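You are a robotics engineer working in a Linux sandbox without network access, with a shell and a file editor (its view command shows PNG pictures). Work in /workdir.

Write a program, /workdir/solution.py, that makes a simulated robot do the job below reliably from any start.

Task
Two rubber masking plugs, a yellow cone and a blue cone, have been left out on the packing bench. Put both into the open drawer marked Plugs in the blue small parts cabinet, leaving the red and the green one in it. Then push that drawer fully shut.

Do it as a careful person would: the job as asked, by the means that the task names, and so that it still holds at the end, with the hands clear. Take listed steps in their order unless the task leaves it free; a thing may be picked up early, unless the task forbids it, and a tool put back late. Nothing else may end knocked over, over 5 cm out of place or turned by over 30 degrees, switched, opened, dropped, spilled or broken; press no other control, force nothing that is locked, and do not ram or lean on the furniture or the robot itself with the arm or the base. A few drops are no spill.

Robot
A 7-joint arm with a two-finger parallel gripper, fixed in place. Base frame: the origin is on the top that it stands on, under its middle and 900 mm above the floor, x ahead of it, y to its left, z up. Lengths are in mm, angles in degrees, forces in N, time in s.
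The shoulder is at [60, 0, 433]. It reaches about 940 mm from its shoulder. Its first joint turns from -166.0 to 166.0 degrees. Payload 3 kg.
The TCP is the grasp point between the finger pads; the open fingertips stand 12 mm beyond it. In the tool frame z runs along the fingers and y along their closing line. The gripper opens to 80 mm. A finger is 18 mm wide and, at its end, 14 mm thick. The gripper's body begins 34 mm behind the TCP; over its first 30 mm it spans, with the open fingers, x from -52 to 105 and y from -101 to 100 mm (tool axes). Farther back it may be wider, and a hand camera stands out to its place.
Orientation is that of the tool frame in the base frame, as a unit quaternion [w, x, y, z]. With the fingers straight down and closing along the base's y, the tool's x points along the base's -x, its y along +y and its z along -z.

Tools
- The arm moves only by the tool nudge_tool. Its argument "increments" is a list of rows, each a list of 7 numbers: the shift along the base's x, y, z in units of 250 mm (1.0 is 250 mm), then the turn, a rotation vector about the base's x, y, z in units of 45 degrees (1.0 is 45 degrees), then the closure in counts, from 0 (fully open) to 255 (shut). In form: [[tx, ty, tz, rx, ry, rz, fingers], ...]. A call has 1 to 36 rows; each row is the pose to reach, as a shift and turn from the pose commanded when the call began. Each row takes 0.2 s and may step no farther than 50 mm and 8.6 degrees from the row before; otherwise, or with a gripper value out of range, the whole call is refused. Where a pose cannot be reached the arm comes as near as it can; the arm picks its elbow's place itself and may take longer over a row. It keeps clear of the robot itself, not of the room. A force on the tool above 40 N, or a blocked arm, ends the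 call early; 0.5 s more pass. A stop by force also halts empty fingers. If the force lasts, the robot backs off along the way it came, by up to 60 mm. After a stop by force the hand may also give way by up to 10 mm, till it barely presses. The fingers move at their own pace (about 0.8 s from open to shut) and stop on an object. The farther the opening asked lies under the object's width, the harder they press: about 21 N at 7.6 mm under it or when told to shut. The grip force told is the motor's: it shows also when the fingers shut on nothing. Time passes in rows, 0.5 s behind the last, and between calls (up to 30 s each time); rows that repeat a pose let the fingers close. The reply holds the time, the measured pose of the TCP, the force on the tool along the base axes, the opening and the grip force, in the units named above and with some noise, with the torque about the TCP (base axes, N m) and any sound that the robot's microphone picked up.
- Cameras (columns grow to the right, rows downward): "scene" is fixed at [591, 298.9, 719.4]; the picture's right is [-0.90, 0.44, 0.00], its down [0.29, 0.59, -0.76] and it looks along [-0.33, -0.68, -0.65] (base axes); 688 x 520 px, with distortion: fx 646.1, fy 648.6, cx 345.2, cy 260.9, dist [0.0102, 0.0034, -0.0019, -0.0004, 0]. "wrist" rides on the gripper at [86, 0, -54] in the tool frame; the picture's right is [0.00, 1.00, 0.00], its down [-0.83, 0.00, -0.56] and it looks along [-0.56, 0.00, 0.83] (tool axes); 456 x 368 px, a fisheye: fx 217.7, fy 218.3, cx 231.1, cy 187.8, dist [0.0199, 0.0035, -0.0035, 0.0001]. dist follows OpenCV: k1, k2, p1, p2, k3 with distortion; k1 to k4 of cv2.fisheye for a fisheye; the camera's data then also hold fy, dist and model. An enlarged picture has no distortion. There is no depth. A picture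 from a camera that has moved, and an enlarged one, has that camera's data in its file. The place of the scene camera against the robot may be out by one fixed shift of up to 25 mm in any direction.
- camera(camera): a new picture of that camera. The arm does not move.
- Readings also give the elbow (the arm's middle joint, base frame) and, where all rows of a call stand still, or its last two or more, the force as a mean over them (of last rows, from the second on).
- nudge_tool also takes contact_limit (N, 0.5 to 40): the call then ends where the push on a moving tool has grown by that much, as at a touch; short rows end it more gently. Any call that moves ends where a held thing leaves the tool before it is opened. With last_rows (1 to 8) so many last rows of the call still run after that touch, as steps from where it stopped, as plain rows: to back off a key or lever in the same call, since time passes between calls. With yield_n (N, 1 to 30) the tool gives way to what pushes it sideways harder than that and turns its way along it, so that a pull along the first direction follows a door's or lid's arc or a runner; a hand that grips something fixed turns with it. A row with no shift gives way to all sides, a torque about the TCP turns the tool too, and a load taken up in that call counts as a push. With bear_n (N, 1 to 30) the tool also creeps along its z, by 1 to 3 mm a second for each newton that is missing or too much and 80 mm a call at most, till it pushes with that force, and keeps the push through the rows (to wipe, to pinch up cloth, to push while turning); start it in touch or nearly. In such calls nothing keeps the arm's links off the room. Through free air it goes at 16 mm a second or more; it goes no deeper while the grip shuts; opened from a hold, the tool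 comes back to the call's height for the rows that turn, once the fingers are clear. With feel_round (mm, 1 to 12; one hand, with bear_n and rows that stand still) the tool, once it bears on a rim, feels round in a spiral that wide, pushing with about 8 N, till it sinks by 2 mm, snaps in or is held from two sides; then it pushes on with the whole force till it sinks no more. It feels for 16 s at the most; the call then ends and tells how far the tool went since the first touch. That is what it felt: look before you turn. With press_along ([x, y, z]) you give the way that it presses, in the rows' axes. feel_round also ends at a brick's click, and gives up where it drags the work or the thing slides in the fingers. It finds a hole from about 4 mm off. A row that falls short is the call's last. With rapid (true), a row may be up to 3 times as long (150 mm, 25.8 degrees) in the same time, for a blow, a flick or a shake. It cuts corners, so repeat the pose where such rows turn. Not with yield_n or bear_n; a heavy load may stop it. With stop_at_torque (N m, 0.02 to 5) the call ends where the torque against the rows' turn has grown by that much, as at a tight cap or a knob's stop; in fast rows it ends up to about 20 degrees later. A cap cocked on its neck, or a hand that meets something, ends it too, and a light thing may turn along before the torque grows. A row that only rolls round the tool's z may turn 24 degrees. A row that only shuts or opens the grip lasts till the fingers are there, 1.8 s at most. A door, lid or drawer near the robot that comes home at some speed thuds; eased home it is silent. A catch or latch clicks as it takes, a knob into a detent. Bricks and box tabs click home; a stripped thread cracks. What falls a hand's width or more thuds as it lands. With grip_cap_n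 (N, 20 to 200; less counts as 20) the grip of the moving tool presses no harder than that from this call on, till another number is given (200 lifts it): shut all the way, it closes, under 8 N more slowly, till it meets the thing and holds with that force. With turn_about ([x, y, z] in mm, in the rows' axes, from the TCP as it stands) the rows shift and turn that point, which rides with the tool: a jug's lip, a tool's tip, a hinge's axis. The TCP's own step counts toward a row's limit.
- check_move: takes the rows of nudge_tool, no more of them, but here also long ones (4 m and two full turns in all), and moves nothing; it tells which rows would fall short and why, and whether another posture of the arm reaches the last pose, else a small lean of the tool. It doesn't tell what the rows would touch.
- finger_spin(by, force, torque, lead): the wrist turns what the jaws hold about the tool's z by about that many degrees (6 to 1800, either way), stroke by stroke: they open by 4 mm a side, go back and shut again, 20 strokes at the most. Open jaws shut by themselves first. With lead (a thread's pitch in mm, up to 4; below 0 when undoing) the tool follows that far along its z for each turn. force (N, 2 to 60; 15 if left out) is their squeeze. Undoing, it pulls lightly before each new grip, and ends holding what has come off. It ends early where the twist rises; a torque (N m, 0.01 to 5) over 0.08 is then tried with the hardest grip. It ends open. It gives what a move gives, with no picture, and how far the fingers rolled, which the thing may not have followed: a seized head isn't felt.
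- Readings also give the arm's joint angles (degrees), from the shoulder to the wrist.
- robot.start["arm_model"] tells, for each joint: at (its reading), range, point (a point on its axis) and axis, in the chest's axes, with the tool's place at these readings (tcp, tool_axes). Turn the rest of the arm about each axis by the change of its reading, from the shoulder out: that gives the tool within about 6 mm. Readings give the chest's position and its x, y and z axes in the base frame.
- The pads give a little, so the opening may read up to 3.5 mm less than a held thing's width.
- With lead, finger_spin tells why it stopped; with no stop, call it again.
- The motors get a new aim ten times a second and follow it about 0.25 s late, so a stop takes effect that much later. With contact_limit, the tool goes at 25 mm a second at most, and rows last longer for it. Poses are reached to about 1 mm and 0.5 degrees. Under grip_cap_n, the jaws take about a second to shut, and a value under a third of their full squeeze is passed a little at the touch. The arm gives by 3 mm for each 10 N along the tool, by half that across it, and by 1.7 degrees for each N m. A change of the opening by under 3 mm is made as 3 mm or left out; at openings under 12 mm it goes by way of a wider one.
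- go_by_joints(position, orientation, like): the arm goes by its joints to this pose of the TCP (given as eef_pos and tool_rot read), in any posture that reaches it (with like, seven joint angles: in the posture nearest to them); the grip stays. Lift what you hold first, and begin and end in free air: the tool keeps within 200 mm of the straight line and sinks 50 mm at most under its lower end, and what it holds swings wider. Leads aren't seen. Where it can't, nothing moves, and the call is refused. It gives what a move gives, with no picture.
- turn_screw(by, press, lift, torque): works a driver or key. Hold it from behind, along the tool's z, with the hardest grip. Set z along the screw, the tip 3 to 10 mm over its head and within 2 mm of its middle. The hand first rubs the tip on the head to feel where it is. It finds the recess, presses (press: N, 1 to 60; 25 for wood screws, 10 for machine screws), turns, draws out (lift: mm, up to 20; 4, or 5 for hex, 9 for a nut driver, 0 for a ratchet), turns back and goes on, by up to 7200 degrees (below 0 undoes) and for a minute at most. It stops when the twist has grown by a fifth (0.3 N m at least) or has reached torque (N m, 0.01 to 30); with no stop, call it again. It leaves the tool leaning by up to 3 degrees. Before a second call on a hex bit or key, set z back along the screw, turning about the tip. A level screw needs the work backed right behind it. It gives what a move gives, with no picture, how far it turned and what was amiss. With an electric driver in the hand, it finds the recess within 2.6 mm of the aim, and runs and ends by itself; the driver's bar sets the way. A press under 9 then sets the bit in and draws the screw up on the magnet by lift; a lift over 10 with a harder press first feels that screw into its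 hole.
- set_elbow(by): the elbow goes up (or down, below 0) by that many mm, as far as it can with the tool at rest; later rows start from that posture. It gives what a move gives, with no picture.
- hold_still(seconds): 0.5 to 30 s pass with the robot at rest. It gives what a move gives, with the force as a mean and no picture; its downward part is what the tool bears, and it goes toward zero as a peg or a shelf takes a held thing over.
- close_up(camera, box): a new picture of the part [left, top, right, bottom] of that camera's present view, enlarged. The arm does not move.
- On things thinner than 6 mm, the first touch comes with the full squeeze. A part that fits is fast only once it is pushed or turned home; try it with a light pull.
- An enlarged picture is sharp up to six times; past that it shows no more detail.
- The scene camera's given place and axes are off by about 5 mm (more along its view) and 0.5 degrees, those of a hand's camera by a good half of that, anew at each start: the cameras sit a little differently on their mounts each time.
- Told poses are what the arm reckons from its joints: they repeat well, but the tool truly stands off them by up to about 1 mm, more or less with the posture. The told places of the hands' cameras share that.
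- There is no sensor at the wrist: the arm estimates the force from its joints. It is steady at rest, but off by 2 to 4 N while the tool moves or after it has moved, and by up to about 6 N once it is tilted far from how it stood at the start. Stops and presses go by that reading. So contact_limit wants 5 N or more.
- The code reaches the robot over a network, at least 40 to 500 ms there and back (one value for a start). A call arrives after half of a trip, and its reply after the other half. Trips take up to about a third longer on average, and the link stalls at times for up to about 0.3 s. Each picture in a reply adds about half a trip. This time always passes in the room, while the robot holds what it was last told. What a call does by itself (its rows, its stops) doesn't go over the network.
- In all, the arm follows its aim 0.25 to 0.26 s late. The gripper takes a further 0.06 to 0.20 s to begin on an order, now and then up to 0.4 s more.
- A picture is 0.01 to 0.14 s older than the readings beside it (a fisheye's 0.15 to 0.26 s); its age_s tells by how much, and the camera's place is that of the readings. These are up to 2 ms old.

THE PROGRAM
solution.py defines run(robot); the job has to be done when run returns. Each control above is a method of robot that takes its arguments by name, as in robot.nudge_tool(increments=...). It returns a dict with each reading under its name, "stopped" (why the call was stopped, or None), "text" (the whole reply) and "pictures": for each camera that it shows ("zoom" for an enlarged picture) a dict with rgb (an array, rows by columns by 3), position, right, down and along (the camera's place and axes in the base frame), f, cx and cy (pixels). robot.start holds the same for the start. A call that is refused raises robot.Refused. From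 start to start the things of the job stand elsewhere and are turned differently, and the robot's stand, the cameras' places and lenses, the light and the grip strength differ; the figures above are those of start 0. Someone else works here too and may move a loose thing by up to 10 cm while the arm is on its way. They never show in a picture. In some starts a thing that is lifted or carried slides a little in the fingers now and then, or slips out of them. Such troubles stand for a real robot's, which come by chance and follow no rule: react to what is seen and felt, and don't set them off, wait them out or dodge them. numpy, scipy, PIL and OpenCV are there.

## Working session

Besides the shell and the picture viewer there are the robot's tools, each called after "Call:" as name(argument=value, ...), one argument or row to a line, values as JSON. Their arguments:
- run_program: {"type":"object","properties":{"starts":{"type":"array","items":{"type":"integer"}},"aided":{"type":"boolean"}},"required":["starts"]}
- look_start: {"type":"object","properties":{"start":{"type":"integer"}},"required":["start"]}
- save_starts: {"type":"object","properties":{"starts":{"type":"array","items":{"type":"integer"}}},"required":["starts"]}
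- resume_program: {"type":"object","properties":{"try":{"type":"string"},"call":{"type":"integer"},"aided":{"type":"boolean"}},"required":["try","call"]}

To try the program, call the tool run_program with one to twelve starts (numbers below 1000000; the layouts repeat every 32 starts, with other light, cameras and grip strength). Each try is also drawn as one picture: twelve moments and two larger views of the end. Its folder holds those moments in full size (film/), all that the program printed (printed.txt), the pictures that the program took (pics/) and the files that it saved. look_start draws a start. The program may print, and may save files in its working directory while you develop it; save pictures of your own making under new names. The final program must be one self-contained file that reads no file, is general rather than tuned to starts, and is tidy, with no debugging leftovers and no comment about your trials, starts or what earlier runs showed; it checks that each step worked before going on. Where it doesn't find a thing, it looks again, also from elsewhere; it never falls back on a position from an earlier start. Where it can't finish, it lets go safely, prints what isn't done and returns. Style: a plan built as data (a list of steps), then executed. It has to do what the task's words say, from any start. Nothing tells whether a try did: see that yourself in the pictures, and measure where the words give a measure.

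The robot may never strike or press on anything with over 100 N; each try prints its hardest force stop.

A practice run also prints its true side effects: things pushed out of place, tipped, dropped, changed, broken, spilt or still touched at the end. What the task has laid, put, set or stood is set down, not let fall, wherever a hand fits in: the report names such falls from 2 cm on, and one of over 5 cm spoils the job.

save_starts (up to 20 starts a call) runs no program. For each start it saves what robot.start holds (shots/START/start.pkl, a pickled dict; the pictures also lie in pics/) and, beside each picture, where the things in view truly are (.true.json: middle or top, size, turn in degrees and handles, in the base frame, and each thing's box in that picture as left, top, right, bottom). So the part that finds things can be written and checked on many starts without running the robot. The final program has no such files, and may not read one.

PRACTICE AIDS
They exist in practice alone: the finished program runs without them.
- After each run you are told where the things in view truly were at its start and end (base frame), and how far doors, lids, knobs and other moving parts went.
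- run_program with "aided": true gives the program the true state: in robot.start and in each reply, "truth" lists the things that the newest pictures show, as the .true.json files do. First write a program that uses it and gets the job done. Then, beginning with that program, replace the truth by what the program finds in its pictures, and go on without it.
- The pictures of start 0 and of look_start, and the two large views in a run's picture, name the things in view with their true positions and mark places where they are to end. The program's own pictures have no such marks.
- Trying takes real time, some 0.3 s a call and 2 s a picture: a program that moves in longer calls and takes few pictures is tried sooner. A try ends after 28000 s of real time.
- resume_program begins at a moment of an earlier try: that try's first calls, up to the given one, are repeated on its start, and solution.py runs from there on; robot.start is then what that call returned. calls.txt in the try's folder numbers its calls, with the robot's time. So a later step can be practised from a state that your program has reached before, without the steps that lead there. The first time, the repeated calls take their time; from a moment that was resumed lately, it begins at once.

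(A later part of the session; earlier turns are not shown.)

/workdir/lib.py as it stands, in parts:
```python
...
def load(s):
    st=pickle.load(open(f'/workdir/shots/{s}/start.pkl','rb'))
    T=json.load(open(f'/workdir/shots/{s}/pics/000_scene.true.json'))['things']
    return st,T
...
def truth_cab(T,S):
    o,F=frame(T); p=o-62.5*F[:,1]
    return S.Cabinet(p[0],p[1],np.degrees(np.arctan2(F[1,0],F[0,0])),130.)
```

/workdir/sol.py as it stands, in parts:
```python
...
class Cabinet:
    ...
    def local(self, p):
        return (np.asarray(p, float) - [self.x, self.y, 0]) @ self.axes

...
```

```bash
cd /workdir && ls && cat src/10_head.py && cat src/20_arm.py
```

```text
arm.py
build.sh
exp_head.py
fitdims.py
lib.py
mont.py
nul.py
pics
runs
shots
sol.py
solution.py
src
start0
summ.py
summ2.py
t_grasp.py
v
"""Put the yellow and the blue masking plug into the open Plugs drawer and shut it.

Lengths are in mm, angles in degrees. The cabinet frame has its origin on the bench under the middle of the
Plugs drawer, in the plane of the shut fronts: u runs along the fronts, v out of them, z up.
"""
import heapq
from dataclasses import dataclass, field, replace

import cv2
import numpy as np
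from scipy.ndimage import map_coordinates
from scipy.optimize import least_squares
from scipy.spatial.transform import Rotation

# Shapes of the cabinet and of the plugs.
COLUMN, ROW, CABINET_TOP, CABINET_DEPTH = 163.0, 86.0, 362.0, 200.0
PANEL_HALF, PANEL_FOOT, PANEL_TOP, PANEL_THICK = 80.0, 14.0, 92.0, 4.0
WALL_IN, WALL_OUT, WALL_TOP, DRAWER_FLOOR, DRAWER_TRAVEL = 54.5, 58.5, 72.0, 21.0, 152.0
BAR_OUT, BAR_Z, BAR_HALF, BAR_RADIUS = 32.0, 39.0, 35.0, 5.0
PLUG_HEIGHT, PLUG_FOOT, PLUG_TIP = 26.0, 11.0, 8.0
UP = np.array([0.0, 0.0, 1.0])


class Unfinished(Exception):
    """A part of the job cannot be done."""


def unit(v):
    v = np.asarray(v, float)
    return v / np.maximum(np.linalg.norm(v, axis=-1, keepdims=True), 1e-9)


def heading(degrees):
    a = np.radians(degrees)
    return np.stack([np.cos(a), np.sin(a), np.zeros_like(a)], -1)


def tool_axes(yaw, pitch=0.0, roll=0.0):
    """Fingers down with the camera toward yaw; pitch leans the hand to the camera's side, roll across it."""
    yaw, pitch, roll = np.broadcast_arrays(yaw, pitch, roll)
    angles = np.stack([yaw, pitch, roll + 180.0], -1)
    return Rotation.from_euler('ZYX', angles.reshape(-1, 3), degrees=True).as_matrix().reshape(yaw.shape + (3, 3))


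def grid(*axes):
    return np.stack(np.meshgrid(*axes, indexing='ij'), -1).reshape(-1, len(axes)).astype(float)


@dataclass(frozen=True)
class Cabinet:
    x: float
    y: float
    yaw: float
    slide: float

    @property
    def axes(self):
        return np.array([heading(self.yaw), heading(self.yaw + 90), UP]).T

    def to_base(self, p):
        return np.asarray(p, float) @ self.axes.T + [self.x, self.y, 0]

    def local(self, p):
        return (np.asarray(p, float) - [self.x, self.y, 0]) @ self.axes

    def holds(self, p):
        u, v, _ = self.local(p)
        return abs(u) < WALL_IN and v < self.slide - PANEL_THICK


@dataclass(frozen=True)
class Plug:
    colour: str
    centre: np.ndarray
    axis: np.ndarray

    @property
    def lying(self):
        return abs(self.axis[2]) < 0.7

    def rims(self):
        a = unit(np.cross(self.axis, [0.6, 0.64, 0.48]))
        ring = heading(np.arange(0, 360, 15))[:, :2] @ np.array([a, np.cross(self.axis, a)])
        half = self.axis * PLUG_HEIGHT / 2
        return self.centre + np.vstack([ring * PLUG_FOOT - half, ring * PLUG_TIP + half])

    def balls(self):
        return np.array([[*(self.centre + self.axis * t), r] for t, r in ((-5, 11.0), (0, 10.0), (6, 9.5))])


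# ---------------------------------------------------------------- the arm and what it can run into

LINKS = [(0, 333, 0), (0, 0, -90), (0, 316, 90), (82.5, 0, 90), (-82.5, 384, -90), (0, 0, 90), (88, 0, 90)]
JOINT_SIGN = np.array([1, 1, 1, -1, 1, -1, 1.0])
JOINT_ZERO = np.array([0, 0, 0, 0, 0, 180, 45.0])
JOINT_LOW = np.array([-155, -90, -120, 30, -140, -22, -195.0])
JOINT_HIGH = np.array([155, 90, 120, 168, 140, 120, 106.0])
MOUNT = np.array([60.0, 0.0, 100.0])
TOOL = np.array([[-.70711, -.70711, 0, 0], [.70711, -.70711, 0, 0], [0, 0, 1, 207], [0, 0, 0, 1]])
LINK_BALLS = {
    2: [(0, 0, 30, 58), (0, 0, 75, 55), (0, -120, 0, 58), (0, -170, 0, 58)],
    3: [(0, 0, -60, 55), (0, 0, -100, 60), (82, 58, 0, 54), (82, 20, 0, 55)],
    4: [(0, 0, 20, 55), (0, 0, 58, 54), (-82, 95, 0, 58), (-82, 60, 0, 55)],
    5: [(0, 0, -220, 58), (0, 45, -180, 45), (0, 75, -140, 32), (0, 85, -100, 30), (0, 92, -60, 32),
        (0, 50, 0, 52), (0, 82, 0, 48)],
    6: [(0, 0, 9, 50), (45, 0, 0, 48), (88, 35, 0, 46), (88, 0, 0, 46), (88, -25, 0, 46), (88, 50, 0, 38)],
}
UPPER_ARM, FOREARM = slice(0, 4), slice(12, None)


def hand_balls():
    """Balls (x, y, z, radius) that fill the hand, its camera and the last link, in the tool frame."""
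    lens = grid([-11, 11], [-11, 11], [-11, 11]) @ Rotation.from_euler('y', -34, degrees=True).as_matrix().T
    return np.vstack([
        grid([0], np.linspace(-81, 81, 13), [-54, -74, -93], [20]),
        grid([-14.5, 14.5], np.linspace(-96, 96, 19), [-39], [5]),
        grid([-14, 14], [-96, 96], [-51, -63, -75, -87], [5]),
        grid([0], [55, 72, 88], [-112], [14]),
        grid([-48], [-12, 0, 12], [-51, -65, -80], [4]),
        grid([-39], [0], [-58, -73], [13]),
        np.c_[lens + [93, 0, -69], np.full(8, 3.0)],
        [(93, 0, -69, 15), (70, 0, -79, 8), (55, 0, -85, 8), (40, 0, -90, 8), (0, 0, -105, 33), (0, 0, -140, 46)],
        grid([-12, 12], [-55, -76], [-130], [20]),
        np.c_[heading(np.arange(0, 360, 30))[:, :2] * 35, np.full(12, -117.0), np.full(12, 10.0)],
    ])


HAND_BALLS = hand_balls()
FINGER_BALLS = np.vstack([grid([-6.5, 0, 6.5], [2.5, 11.5], [9.5, 3, -4], [2.5]), grid([-6, 6], [14], [-14], [4.5]),
                          grid([-6, 6], [20], [-23, -30], [4.5])])


def finger_balls(opening):
    one = FINGER_BALLS + [0, opening / 2, 0, 0]
    return np.vstack([one, one * [1, -1, 1, 1]])


def link_frames(q):
    """Frames of the seven links and of the tool, for joint readings of shape (n, 7)."""
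    t = np.radians(np.atleast_2d(q) * JOINT_SIGN + JOINT_ZERO)
    frame = np.eye(4)
    frame[:3, 3] = MOUNT
    frames = []
    for (a, d, twist), c, s in zip(LINKS, np.cos(t).T, np.sin(t).T):
        ca, sa = np.cos(np.radians(twist)), np.sin(np.radians(twist))
        step = np.zeros((len(t), 4, 4))
        step[:, 0, 0], step[:, 0, 1], step[:, 0, 3], step[:, 3, 3] = c, -s, a, 1
        step[:, 1, 0], step[:, 1, 1], step[:, 1, 2], step[:, 1, 3] = s * ca, c * ca, -sa, -d * sa
        step[:, 2, 0], step[:, 2, 1], step[:, 2, 2], step[:, 2, 3] = s * sa, c * sa, ca, d * ca
        frame = frame @ step
        frames.append(frame)
    return np.stack(frames + [frame @ TOOL], 1)


def solve_joints(q, p, R, rounds, keep_third=False):
    """Least joint motion from q to the poses p, R. Returns the joints and whether they reach in range."""
    q = np.array(q, float)
    for left in range(rounds, -1, -1):
        frames = link_frames(q)
        tool = frames[:, 7]
        turn = Rotation.from_matrix(R @ tool[:, :3, :3].transpose(0, 2, 1)).as_rotvec()
        error = np.c_[(p - tool[:, :3, 3]) / 400, turn]
        if not left:
            break
        axis = frames[:, :7, :3, 2] * JOINT_SIGN[:, None]
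        jacobian = np.concatenate([np.cross(axis, tool[:, None, :3, 3] - frames[:, :7, :3, 3]) / 400, axis], 2)
        if keep_third:
            jacobian[:, 2] = 0
        gram = jacobian.transpose(0, 2, 1) @ jacobian + 1e-4 * np.eye(6)
        step = np.degrees(jacobian @ np.linalg.solve(gram, error[..., None]))[..., 0]
        q += step / np.maximum(1, np.abs(step).max(1, keepdims=True) / 25)
    if keep_third:
        q[:, 6] = (q[:, 6] + 225) % 360 - 225
    return q, (np.abs(error).max(1) < 2e-3) & (joint_room(q) > 0)


def joint_room(q):
    return np.minimum(q - JOINT_LOW, JOINT_HIGH - q).min(-1)


def postures(p, R, elbows=(-45, -25, -10, 0, 10, 25, 45)):
    """Joint angles that reach each pose, for several places of the elbow, and the pose that each belongs to."""
    pose, third = grid(np.arange(len(p)), elbows).T
    pose = pose.astype(int)
    wrist = p[pose] - 207 * R[pose, :, 2] - MOUNT
    bearing = np.degrees(np.arctan2(wrist[:, 1], wrist[:, 0]))
    q = np.tile([0, 20, 0, 140, 0, 35, 0.0], (len(pose), 1))
    q[:, 0], q[:, 2] = bearing - third, third
    q[:, 6] = (bearing - np.degrees(np.arctan2(-R[pose, 0, 1], R[pose, 1, 1])) + 225) % 360 - 225
    q, ok = solve_joints(q, p[pose], R[pose], 22, keep_third=True)
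    return q[ok], pose[ok]


def box_distance(points, low, high):
    low, high = np.asarray(low, np.float32), np.asarray(high, np.float32)
    x, y, z = (np.abs(points[..., k] - (low[k] + high[k]) / 2) - (high[k] - low[k]) / 2 for k in range(3))
    inside = np.minimum(np.maximum(np.maximum(x, y), z), 0)
    return np.sqrt(np.maximum(x, 0) ** 2 + np.maximum(y, 0) ** 2 + np.maximum(z, 0) ** 2) + inside


def post_distance(points, x, y, radius, top):
    side = np.hypot(points[..., 0] - x, points[..., 1] - y) - radius
    above = points[..., 2] - top
    return np.hypot(np.maximum(side, 0), np.maximum(above, 0)) + np.minimum(np.maximum(side, above), 0)


def stand_distance(points):
    """Distance to the robot's own plate, pedestal, mast and column."""
    return np.minimum.reduce([
        box_distance(points, (-207, -137, 63), (147, 217, 102)), box_distance(points, (-95, -95, 100), (80, 95, 190)),
        post_distance(points, 0, 0, 125, 65), post_distance(points, -165, 175, 30, 1500),
        post_distance(points, 60, 0, 72, 240), post_distance(points, 60, 0, 66, 400)])


def drawer_boxes(slide):
    """Panel, walls and floor of the open drawer."""
    back, inner = slide - 185, slide - PANEL_THICK
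    return [((-PANEL_HALF, inner, PANEL_FOOT), (PANEL_HALF, slide, PANEL_TOP)),
            ((-WALL_OUT, inner - 4, 16), (WALL_OUT, inner, WALL_TOP)),
            ((-WALL_OUT, back, 16), (-WALL_IN, inner, WALL_TOP)), ((WALL_IN, back, 16), (WALL_OUT, inner, WALL_TOP))]


def handle_boxes(slide):
    low, high, end = BAR_Z - BAR_RADIUS, BAR_Z + BAR_RADIUS, BAR_HALF + BAR_RADIUS
    bar = slide + BAR_OUT
    return [((-end + 4, bar - BAR_RADIUS, low), (end - 4, bar + BAR_RADIUS, high)),
            ((-end, slide, low), (BAR_RADIUS - BAR_HALF, bar, high)),
            ((BAR_HALF - BAR_RADIUS, slide, low), (end, bar, high))]


@dataclass(frozen=True)
class Room:
    """What the arm has to stay clear of, and how it holds its fingers."""
    cabinet: Cabinet
    clutter: tuple = ()
    plugs: tuple = ()
    opening: float = 80.0
    load: np.ndarray = field(default_factory=lambda: np.zeros((0, 4)))
    handle: bool = True

    def distance(self, points):
        points = np.asarray(points, np.float32)
        slide = self.cabinet.slide
        local = self.cabinet.local(points).astype(np.float32)
        boxes = [((-900, -CABINET_DEPTH, 0), (900, 0, CABINET_TOP)), ((-900, -900, 0), (900, -CABINET_DEPTH, 2000))]
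        boxes += drawer_boxes(slide) + (handle_boxes(slide) if self.handle else [])
        parts = [box_distance(local, *box) for box in boxes]
        column = np.round(local[..., 0] / COLUMN)
        row = np.clip(np.round((local[..., 2] - BAR_Z) / ROW), column == 0, 3)
        nearest = local - np.stack([column * COLUMN, 0 * row, row * ROW + BAR_Z], -1)
        parts.append(box_distance(nearest, (-BAR_HALF, 0, 0), (BAR_HALF, BAR_OUT, 0)) - BAR_RADIUS)
        for (x, y), (length, width), angle, top in self.clutter:
            flat = (points - np.float32([x, y, 0])) @ np.float32([heading(angle), heading(angle + 90), UP]).T
            parts.append(box_distance(flat, (-length / 2, -width / 2, -50), (length / 2, width / 2, top)))
        for plug in self.plugs:
            parts += [np.linalg.norm(points - np.float32(b[:3]), axis=-1) - b[3] for b in plug.balls()]
        return np.minimum.reduce(parts)

    def hand_clearance(self, p, R):
        """Gap round the hand at each pose. Fingers and load are granted 3 mm less, and the bench itself."""
        fine = np.vstack([finger_balls(self.opening), self.load])
        balls = np.vstack([HAND_BALLS, fine])
        is_fine = np.arange(len(balls)) >= len(HAND_BALLS)
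        gaps = []
        for k in range(0, len(p), 400):
            points = np.float32(p[k:k + 400, None] + balls[:, :3] @ R[k:k + 400].transpose(0, 2, 1))
            gap = np.minimum(self.distance(points) + 3 * is_fine, stand_distance(points) - 3)
            gaps.append((np.minimum(gap, points[..., 2] + 25 * is_fine) - balls[:, 3]).min(1))
        return np.concatenate(gaps) if gaps else np.zeros(0)

    def arm_clearance(self, q):
        """Gap round the links for each posture, less a reserve for the elbow's drift."""
        frames = link_frames(q)
        radii = np.concatenate([np.array(b)[:, 3] for b in LINK_BALLS.values()])
        points = np.concatenate([frames[:, k - 1, None, :3, 3] + np.array(b)[:, :3] @ frames[:, k - 1, :3, :3].mT
                                 for k, b in LINK_BALLS.items()], 1)
        outer = (np.minimum(self.distance(points), points[..., 2]) - radii).min(1)
        wrist, wrist_radii = points[:, FOREARM], radii[FOREARM]
        stand = (stand_distance(wrist) - wrist_radii).min(1)
        apart = np.linalg.norm(wrist[:, 3:, None] - points[:, None, UPPER_ARM], axis=-1)
        own = (apart - wrist_radii[3:, None] - radii[UPPER_ARM]).min((1, 2))
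        return np.minimum.reduce([outer, stand, own]) - 6

    def clearance(self, q):
        tool = link_frames(q)[:, 7]
        return np.minimum(self.arm_clearance(q), self.hand_clearance(tool[:, :3, 3], tool[:, :3, :3]))

    def line_clearance(self, q, p0, p1, R, steps=5):
        """Follow straight moves from postures q: the joints at their ends and the least gap on the way."""
        gap = np.full(len(q), np.inf)
        for s in np.linspace(0, 1, steps + 1):
            q, ok = solve_joints(q, p0 + s * (p1 - p0), R, 3)
            gap = np.minimum(gap, np.where(ok, self.clearance(q), -99))
        return q, gap
```

```bash
cd /workdir && cat lib.py mont.py exp_head.py t_grasp.py fitdims.py build.sh
```

```text
import pickle,json,numpy as np,cv2
from scipy.spatial.transform import Rotation as Rot
np.set_printoptions(precision=2,suppress=True,linewidth=200)
def load(s):
    st=pickle.load(open(f'/workdir/shots/{s}/start.pkl','rb'))
    T=json.load(open(f'/workdir/shots/{s}/pics/000_scene.true.json'))['things']
    return st,T
def camR(p):
    M=np.array([p['right'],p['down'],p['along']],float)
    U,_,Vt=np.linalg.svd(M); return U@Vt
def project(p,P):
    P=np.asarray(P,float); c=(P-np.array(p['position']))@camR(p).T
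    m=p.get('model'); d=p.get('dist'); fy=p.get('fy',p['f'])
    if m=='fisheye':
        r=np.hypot(c[...,0],c[...,1])+1e-9; th=np.arctan2(r,c[...,2])
        td=th*(1+d[0]*th**2+d[1]*th**4+d[2]*th**6+d[3]*th**8)
        x=c[...,0]/r*td;y=c[...,1]/r*td
    else:
        x=c[...,0]/c[...,2];y=c[...,1]/c[...,2]
        if d is not None:
            r2=x*x+y*y;k=1+d[0]*r2+d[1]*r2**2+d[4]*r2**3
            x,y=x*k+2*d[2]*x*y+d[3]*(r2+2*x*x),y*k+d[2]*(r2+2*y*y)+2*d[3]*x*y
    return np.stack([p['f']*x+p['cx'],fy*y+p['cy']],-1)
def ray(p,uv):
    uv=np.asarray(uv,float); fy=p.get('fy',p['f']); d=p.get('dist')
    x0=(uv[...,0]-p['cx'])/p['f'];y0=(uv[...,1]-p['cy'])/fy
    if p.get('model')=='fisheye':
        td=np.hypot(x0,y0)+1e-9;th=td.copy()
        for _ in range(8): th=td/(1+d[0]*th**2+d[1]*th**4+d[2]*th**6+d[3]*th**8)
        c=np.stack([x0/td*np.sin(th),y0/td*np.sin(th),np.cos(th)],-1)
    else:
        x,y=x0,y0
        if d is not None:
            for _ in range(6):
                r2=x*x+y*y;k=1+d[0]*r2+d[1]*r2**2+d[4]*r2**3
                x,y=(x0-2*d[2]*x*y-d[3]*(r2+2*x*x))/k,(y0-d[2]*(r2+2*y*y)-2*d[3]*x*y)/k
        c=np.stack([x,y,np.ones_like(x)],-1);c/=np.linalg.norm(c,axis=-1,keepdims=True)
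    return c@camR(p)
def onz(p,uv,z):
    r=ray(p,uv);o=np.array(p['position']);return o+r*((z-o[2])/r[...,2:3])
def frame(T):
    d=[t for t in T if t['name']=='plugs parts drawer'][0]
    a=np.array(d['axis'],float);a/=np.linalg.norm(a)
    R=np.array([[a[1],-a[0],0],a,[0,0,1]]).T
    o=np.array(d['centre'],float);o[2]=0
    return o,R
def tri(obs):
    A=np.zeros((3,3));b=np.zeros(3)
    for p,uv in obs:
        r=ray(p,uv);M=np.eye(3)-np.outer(r,r);A+=M;b+=M@np.array(p['position'])
    X=np.linalg.solve(A,b);return X,[float(np.linalg.norm(project(p,X)-uv).round(1)) for p,uv in obs]
def boxedges(lo,hi):
    c=[[(lo,hi)[i>>k&1][k] for k in range(3)] for i in range(8)]
    return [(c[i],c[i^(1<<k)]) for i in range(8) for k in range(3) if not i>>k&1]
def draw(p,edges,o,F,sc=3,col=(0,255,0),im=None,gamma=0.7):
    if im is None:
        im=cv2.resize((255*(p['rgb']/255.)**gamma).astype(np.uint8),None,fx=sc,fy=sc,interpolation=cv2.INTER_CUBIC)
    for a,b in edges:
        P=np.linspace(a,b,20)@F.T+o
        uv=(project(p,P)+.5)*sc-.5
        cv2.polylines(im,[np.round(uv*16).astype(np.int32)],False,col,1,cv2.LINE_AA,4)
    return im
def truth_cab(T,S):
    o,F=frame(T); p=o-62.5*F[:,1]
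    return S.Cabinet(p[0],p[1],np.degrees(np.arctan2(F[1,0],F[0,0])),130.)
import pickle,sys,numpy as np,cv2
def mont(ims,cols,name):
    h=max(i.shape[0] for i in ims); w=max(i.shape[1] for i in ims)
    rows=(len(ims)+cols-1)//cols
    M=np.zeros((rows*h,cols*w,3),np.uint8)
    for k,i in enumerate(ims):
        M[k//cols*h:k//cols*h+i.shape[0],k%cols*w:k%cols*w+i.shape[1]]=i
    cv2.imwrite(name,M[:,:,::-1])
if __name__=='__main__':
    cam=sys.argv[1]; ims=[]
    for s in sys.argv[3:]:
        st=pickle.load(open(f'shots/{s}/start.pkl','rb'))
        im=st['pictures'][cam]['rgb'].copy()
        cv2.putText(im,s,(5,25),0,0.9,(255,0,255),2)
        ims.append(im)
    mont(ims,3 if len(ims)>4 else 2,sys.argv[2])
import numpy as np, pickle, cv2
from scipy.spatial.transform import Rotation as Rot
np.set_printoptions(precision=2,suppress=True,linewidth=200)
class H:
    def __init__(s,robot):
        s.r=robot; s.last=robot.start; s.g=0; s.shots=[]
    def pose(s):
        q=s.last['tool_rot']; return np.array(s.last['eef_pos'],float),Rot.from_quat([q[1],q[2],q[3],q[0]]).as_matrix()
    def go(s,p,R=None,g=None,step=40,**k):
        p0,R0=s.pose()
        if R is None:R=R0
        if g is not None:s.g=g
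        d=np.array(p,float)-p0; w=Rot.from_matrix(R@R0.T).as_rotvec(degrees=True)
        n=int(max(1,np.ceil(np.linalg.norm(d)/step),np.ceil(np.linalg.norm(w)/7.5)))
        n=min(n,35)
        rows=[[*(d*i/n/250),*(w*i/n/45),s.g] for i in list(range(1,n+1))+[n]]
        s.last=s.r.nudge_tool(increments=[[float(x) for x in r] for r in rows],**k)
        p1,R1=s.pose()
        print('go',np.array(p),'err',p1-p,np.degrees(Rot.from_matrix(R@R1.T).magnitude()).round(1),s.last['stopped'],s.last['joint angles'],s.last['force'],list(s.last.get('pictures',{})))
        return s.last
    def snap(s,tag,cam,box=None):
        r=s.r.camera(camera=cam) if box is None else s.r.close_up(camera=cam,box=[int(b) for b in box])
        p=r['pictures'][cam if box is None else 'zoom']
        s.shots.append(dict(tag=tag,pic=p,state={k:v for k,v in r.items() if k!='pictures'},last={k:v for k,v in s.last.items() if k!='pictures'}))
        return p
    def save(s):
        pickle.dump(s.shots,open('shots.pkl','wb'))
def frameR(x,z):
    z=np.array(z,float);z/=np.linalg.norm(z);x=np.array(x,float);x=x-z*(x@z);x/=np.linalg.norm(x)
    return np.array([x,np.cross(z,x),z]).T
def pin(p,P):
    c=np.array([p['right'],p['down'],p['along']])@(np.array(P)-p['position'])
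    return np.array([p['f']*c[0]/c[2]+p['cx'],p['f']*c[1]/c[2]+p['cy']])
from lib import *
import sol as S,time
np.set_printoptions(precision=0)
BOX={0:None}
for s in range(32):
    st,T=load(s);cab=truth_cab(T,S)
    T2=json.load(open(f'shots/{s}/pics/000_wrist.true.json'))['things']
    cl=[(tuple(cab.to_base([19,246+62,0])[:2]),(95,75),cab.yaw,48)]
    b=[t for t in T+T2 if t['name']=='sample box']
    if b: cl.append((tuple(b[0]['centre'][:2]),(81,116),b[0]['yaw'],47))
    plugs=[S.Plug(c,np.array(t['centre']),S.UP) for c,t in zip('yb',[t for t in T if t['name']=='masking cone' and t['centre'][2]<20])]
    for pl in plugs:
        t0=time.time()
        room=S.Room(cab,tuple(cl),tuple(p for p in plugs if p is not pl),36.)
        G=S.grid(np.arange(0,360,10),[0,-10,10,-20,20,-30,30,-40,40,-50,50,-60],[0,-12,12])
        R=S.tool_axes(*G.T);p=pl.centre+np.where((G[:,1]==0)&(G[:,2]==0),8,5)[:,None]*S.UP
        hc=room.hand_clearance(p,R);k=np.where(hc>0)[0]
        out=''
        if len(k):
            q,i=S.postures(p[k],R[k],(-45,-20,0,20,45));i=k[i];c=np.minimum(hc[i],room.arm_clearance(q))
            up=(G[i,1]==0)&(G[i,2]==0)
            if up.any() and c[up].max()>8: continue
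            if len(c):
              j=c.argmax();out=f'up {c[up].max() if up.any() else -99:.0f} best {c[j]:.0f} {G[i[j]]-[cab.yaw,0,0]} {q[j]} n>8 {(c>8).sum()} noroll {c[G[i,2]==0].max() if (G[i,2]==0).any() else -99:.0f}'
        print(s,pl.colour,cab.local(pl.centre)[:2],'box' if b else '',f'hand {hc.max():.0f}',out,f'{time.time()-t0:.1f}s')
from lib import *
from mont import mont
from scipy.optimize import least_squares
from scipy.ndimage import map_coordinates
o=np.array([512.4,212.8,0]); a=np.array([-1,1,0])/2**.5; F=np.array([[a[1],-a[0],0],a,[0,0,1]]).T
V=[]
for r,ds in (('006',0),('007',.8)):
    for s in pickle.load(open(f'runs/{r}_start5/shots.pkl','rb')):
        if s['pic'].get('model')=='fisheye': V.append((s['tag'],s['pic'],ds,s['last']))
P0=dict(u0=0,yaw=0,vf=-64,z0=8.5,pw=79.5,pt=92,pb=11,pv=66,th=4,wu=56.5,wz=72,hv=100,hz=39,hu=35,cx=0,cy=0,cz=0,rx=0,ry=0,rz=0)
K=list(P0)
def segs(P,ds):
    S=[]
    for j in range(1,4): S+=[((-400,P['vf'],P['z0']+86*j),(-85,P['vf'],P['z0']+86*j),-1),((85,P['vf'],P['z0']+86*j),(400,P['vf'],P['z0']+86*j),-1)]
    for k in (-2.5,-1.5,-.5,.5,1.5): S.append(((163*k,P['vf'],100 if abs(k)<1 else 15),(163*k,P['vf'],340),-1))
    pv=P['pv']+ds
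    S.append(((-75,pv-2,P['pt']),(75,pv-2,P['pt']),1))
    for g in (-1,1):
        S.append(((g*P['wu'],-50,P['wz']),(g*P['wu'],55,P['wz']),1))
        S.append(((g*P['pw'],pv-2,15),(g*P['pw'],pv-2,88),0))
        S.append(((g*P['hu'],pv+6,P['hz']),(g*P['hu'],pv+22,P['hz']),2))
    S.append(((-22,P['hv']+ds,P['hz']),(22,P['hv']+ds,P['hz']),2))
    S.append(((-75,pv,P['pb']),(75,pv,P['pb']),0))
    return S
def pts(P,ds):
    A=[];T=[];kind=[]
    for a,b,k in segs(P,ds):
        n=24 if k<2 else 6
        A.append(np.linspace(a,b,n));T.append(np.tile((np.array(b)-a)/np.linalg.norm(np.array(b)-a),(n,1)));kind+=[k]*n
    return np.vstack(A),np.vstack(T),np.array(kind)
def cam(p,P):
    p=dict(p);R=camR(p);p['position']=p['position']+np.array([P['cx'],P['cy'],P['cz']])@R
    R=Rot.from_rotvec([P['rx'],P['ry'],P['rz']],degrees=True).as_matrix()@R
    p['right'],p['down'],p['along']=R;return p
def world(X,P): return (X@Rot.from_euler('z',P['yaw'],degrees=True).as_matrix().T+[P['u0'],0,0])@F.T+o
def hit(c,X,lo,hi):
    d=X-c;t0=(np.array(lo)-c)/d;t1=(np.array(hi)-c)/d
    tn=np.minimum(t0,t1).max(1);tf=np.maximum(t0,t1).min(1)
    return (tn<tf)&(tn<1-5/np.linalg.norm(d,axis=1))&(tf>0)
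P=dict(P0)
for it,rad in enumerate([7,5,4,3,2.5,2.5]):
    obs=[];ims=[]
    for tag,p,ds,last in V:
        X,T,kind=pts(P,ds);c=cam(p,P);uv=project(c,world(X,P));t=project(c,world(X+T,P))-uv;t/=np.linalg.norm(t,axis=1)[:,None];n=t[:,::-1]*[1,-1]
        cl=(c['position']-o)@F
        vis=~hit(cl,X,[-80,61,11],[80,66,92])&~hit(cl,X,[-58,-100,16],[58,62,71])&(np.hypot(uv[:,0]-231,uv[:,1]-188)<235)&(uv[:,0]>8)&(uv[:,0]<447)&(uv[:,1]>8)&(uv[:,1]<335-np.abs(uv[:,0]-231)**2/1100)&~((uv[:,1]>245)&(np.abs(uv[:,0]-231)>68)&(np.abs(uv[:,0]-231)<165))
        g=np.log(cv2.GaussianBlur(p['rgb'].astype(np.float32).mean(2),(0,0),.8)+12)
        s=np.arange(-rad,rad+.01,.25);dist=np.linalg.norm(X-cl,axis=1);mm=218/dist
        def prof(off):
            return sum(map_coordinates(g,(uv[:,None]+n[:,None]*(s[None,:]+off[:,None])[...,None]+k*t[:,None])[...,::-1].transpose(2,0,1),order=1) for k in(-1.5,0,1.5))/3
        w=np.where(kind==2,7*mm+1,np.where(kind==0,1,2.5*mm+1.2));c0,cl_,cr=prof(0*w),prof(-w),prof(w)
        cm=(prof(-w*.4)+prof(w*.4)+c0)/3
        r=np.where((kind==0)[:,None],np.abs(cl_-cr),np.where((kind==-1)[:,None],np.minimum(cl_,cr)-c0,np.where((kind==2)[:,None],cm-(cl_+cr)/2,c0-np.maximum(cl_,cr))))
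        k=r.argmax(1);ok=vis&(r.max(1)>.08)&(k>0)&(k<len(s)-1)
        m=uv+n*s[k][:,None];obs.append((p,ds,ok,m,n))
        im=cv2.resize(p['rgb'],None,fx=1.5,fy=1.5)
        for q,qq in zip(uv[ok],m[ok]): cv2.circle(im,tuple(np.round((q+.5)*1.5-.5).astype(int)),1,(0,255,0),-1);cv2.circle(im,tuple(np.round((qq+.5)*1.5-.5).astype(int)),1,(255,0,0),-1)
        ims.append(im)
    def res(x):
        Q=dict(zip(K,x))
        return np.concatenate([((project(cam(p,Q),world(pts(Q,ds)[0],Q))-m)*n).sum(1)[ok] for p,ds,ok,m,n in obs]+[(x-[P0[k] for k in K])*.03])
    r=least_squares(res,[P[k] for k in K],loss='soft_l1',f_scale=.4);P=dict(zip(K,r.x))
    print({k:round(float(v),2) for k,v in P.items()},np.median(np.abs(r.fun)),len(r.fun))
mont([ims[i] for i in (0,1,2,7,9,10)],3,'v/a.png')
#!/bin/bash
cd /workdir; cat src/*.py > sol.py
```

View /workdir/start0/pics/000_scene.png

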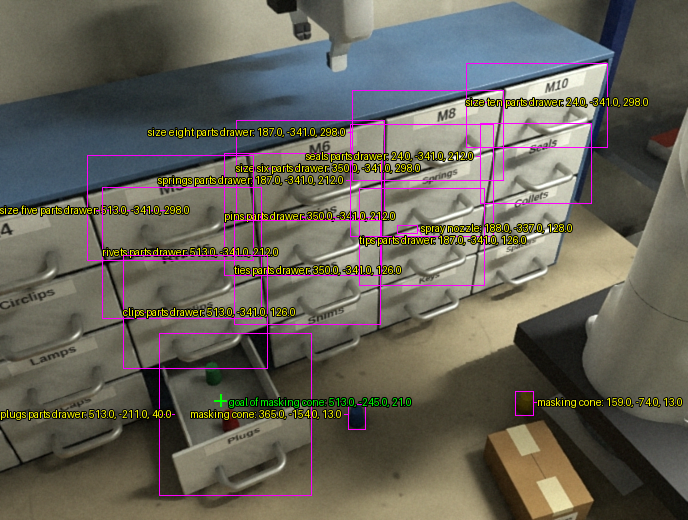

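```bash
cd /workdir && python mont.py scene v/a.png 3 6 19 27 && python mont.py scene v/b.png 21 29 31 11 && python - <<'E'
from lib import *
import sol as S
for s in range(32):
    st,T=load(s);cab=truth_cab(T,S)
    pl=[t for t in T if t['name']=='masking cone' and t['centre'][2]<20]
    print(s,round(cab.x),round(cab.y),round(cab.yaw),[(np.round(t['centre'][:2]).tolist(),np.round(cab.local(t['centre'])[:2]).tolist()) for t in pl], np.round(st['eef_pos']), np.round(st['pictures']['scene']['position']))
E
```

```text
0 513 -274 0 [([159.0, -74.0], [-354.0, 199.0]), ([365.0, -154.0], [-148.0, 119.0])] [ 306. -368.  412.] [591. 299. 719.]
1 134 -521 -45 [([9.0, -251.0], [-279.0, 103.0]), ([98.0, -334.0], [-158.0, 107.0])] [ 268. -332.  341.] [ 598. -288.  713.]
2 413 -274 0 [([220.0, -131.0], [-193.0, 142.0]), ([316.0, -33.0], [-97.0, 240.0])] [480. 185. 314.] [796. -82. 773.]
3 274 413 90 [([155.0, 106.0], [-307.0, 118.0]), ([76.0, 293.0], [-120.0, 197.0])] [-26. 525. 378.] [197. 887. 683.]
4 169 -556 -45 [([73.0, -269.0], [-271.0, 135.0]), ([135.0, -262.0], [-232.0, 184.0])] [ 440. -203.  379.] [ 612. -561.  772.]
5 556 169 45 [([319.0, 145.0], [-185.0, 151.0]), ([354.0, 305.0], [-47.0, 239.0])] [503.  -0. 412.] [207. 740. 578.]
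6 513 -274 0 [([128.0, -143.0], [-385.0, 130.0]), ([350.0, -134.0], [-163.0, 140.0])] [493. 149. 302.] [ 982. -148.  605.]
7 169 -556 -45 [([81.0, -188.0], [-322.0, 198.0]), ([107.0, -370.0], [-175.0, 88.0])] [ 486. -233.  320.] [ 615. -532.  785.]
8 513 -274 0 [([299.0, -176.0], [-214.0, 97.0]), ([400.0, -119.0], [-113.0, 154.0])] [ 196. -367.  412.] [410. 329. 733.]
9 169 -556 -45 [([72.0, -249.0], [-286.0, 149.0]), ([226.0, -271.0], [-161.0, 242.0])] [ 155. -449.  332.] [ 710.   93. 1071.]
10 513 -274 0 [([352.0, -154.0], [-161.0, 119.0]), ([455.0, -58.0], [-58.0, 216.0])] [ 486. -131.  357.] [702. 267. 676.]
11 556 169 45 [([300.0, 65.0], [-255.0, 108.0]), ([397.0, 252.0], [-54.0, 171.0])] [359. 364. 307.] [669. 642. 601.]
12 563 -224 0 [([385.0, -92.0], [-178.0, 132.0]), ([446.0, -92.0], [-117.0, 132.0])] [506. -15. 383.] [173. 320. 746.]
13 169 -556 -45 [([146.0, -146.0], [-306.0, 274.0]), ([193.0, -370.0], [-115.0, 149.0])] [ -92. -476.  412.] [ 761. -353.  641.]
14 513 -274 0 [([225.0, -184.0], [-288.0, 89.0]), ([374.0, -110.0], [-139.0, 164.0])] [469. 126. 385.] [970.  45. 631.]
15 99 -485 -45 [([243.0, -268.0], [-52.0, 256.0]), ([227.0, -325.0], [-23.0, 204.0])] [ 120. -420.  362.] [456.  12. 752.]
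16 563 -224 0 [([319.0, -42.0], [-244.0, 181.0]), ([368.0, -126.0], [-195.0, 97.0])] [474.  99. 411.] [208. 494. 674.]
17 205 -591 -45 [([148.0, -317.0], [-234.0, 154.0]), ([199.0, -423.0], [-123.0, 115.0])] [ 309. -362.  334.] [ 696. -224.  675.]
18 513 -274 0 [([347.0, -42.0], [-166.0, 232.0]), ([402.0, -84.0], [-111.0, 190.0])] [493. 235. 338.] [ 26. 549. 629.]
19 485 98 45 [([144.0, 57.0], [-270.0, 212.0]), ([298.0, 189.0], [-68.0, 197.0])] [281. 421. 331.] [545. 484. 809.]
20 205 -592 -45 [([178.0, -280.0], [-240.0, 202.0]), ([184.0, -399.0], [-151.0, 122.0])] [ 160. -355.  409.] [ 551. -609.  789.]
21 99 -485 -45 [([18.0, -189.0], [-267.0, 152.0]), ([76.0, -325.0], [-129.0, 97.0])] [ 131. -389.  325.] [361. 121. 780.]
22 99 -485 -45 [([74.0, -194.0], [-223.0, 188.0]), ([163.0, -205.0], [-153.0, 244.0])] [ 393. -284.  398.] [552. 218. 647.]
23 513 -224 0 [([230.0, -72.0], [-283.0, 151.0]), ([329.0, -24.0], [-184.0, 200.0])] [ 354. -378.  412.] [696. 328. 611.]
24 563 -274 0 [([338.0, -188.0], [-225.0, 85.0]), ([390.0, -178.0], [-173.0, 95.0])] [523. 113. 349.] [932.  32. 690.]
25 592 205 45 [([257.0, 148.0], [-277.0, 197.0]), ([325.0, 324.0], [-105.0, 273.0])] [496. 113. 380.] [-132.  877.  921.]
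26 513 -274 0 [([280.0, -159.0], [-233.0, 114.0]), ([332.0, -144.0], [-181.0, 130.0])] [ 391. -288.  396.] [472. 341. 659.]
27 99 -485 -45 [([-61.0, -199.0], [-315.0, 89.0]), ([33.0, -293.0], [-182.0, 89.0])] [ 340. -365.  410.] [514.  89. 672.]
28 169 -556 -45 [([46.0, -296.0], [-271.0, 97.0]), ([149.0, -266.0], [-219.0, 191.0])] [  88. -388.  364.] [312.  80. 829.]
29 99 -485 -45 [([135.0, -183.0], [-188.0, 239.0]), ([160.0, -348.0], [-54.0, 140.0])] [ -31. -526.  412.] [577. -31. 691.]
30 556 169 45 [([355.0, 99.0], [-192.0, 93.0]), ([339.0, 327.0], [-42.0, 265.0])] [289. 317. 362.] [781. 596. 561.]
31 513 -274 0 [([326.0, -74.0], [-187.0, 200.0]), ([420.0, -161.0], [-93.0, 112.0])] [483.  52. 345.] [138. 354. 719.]
```

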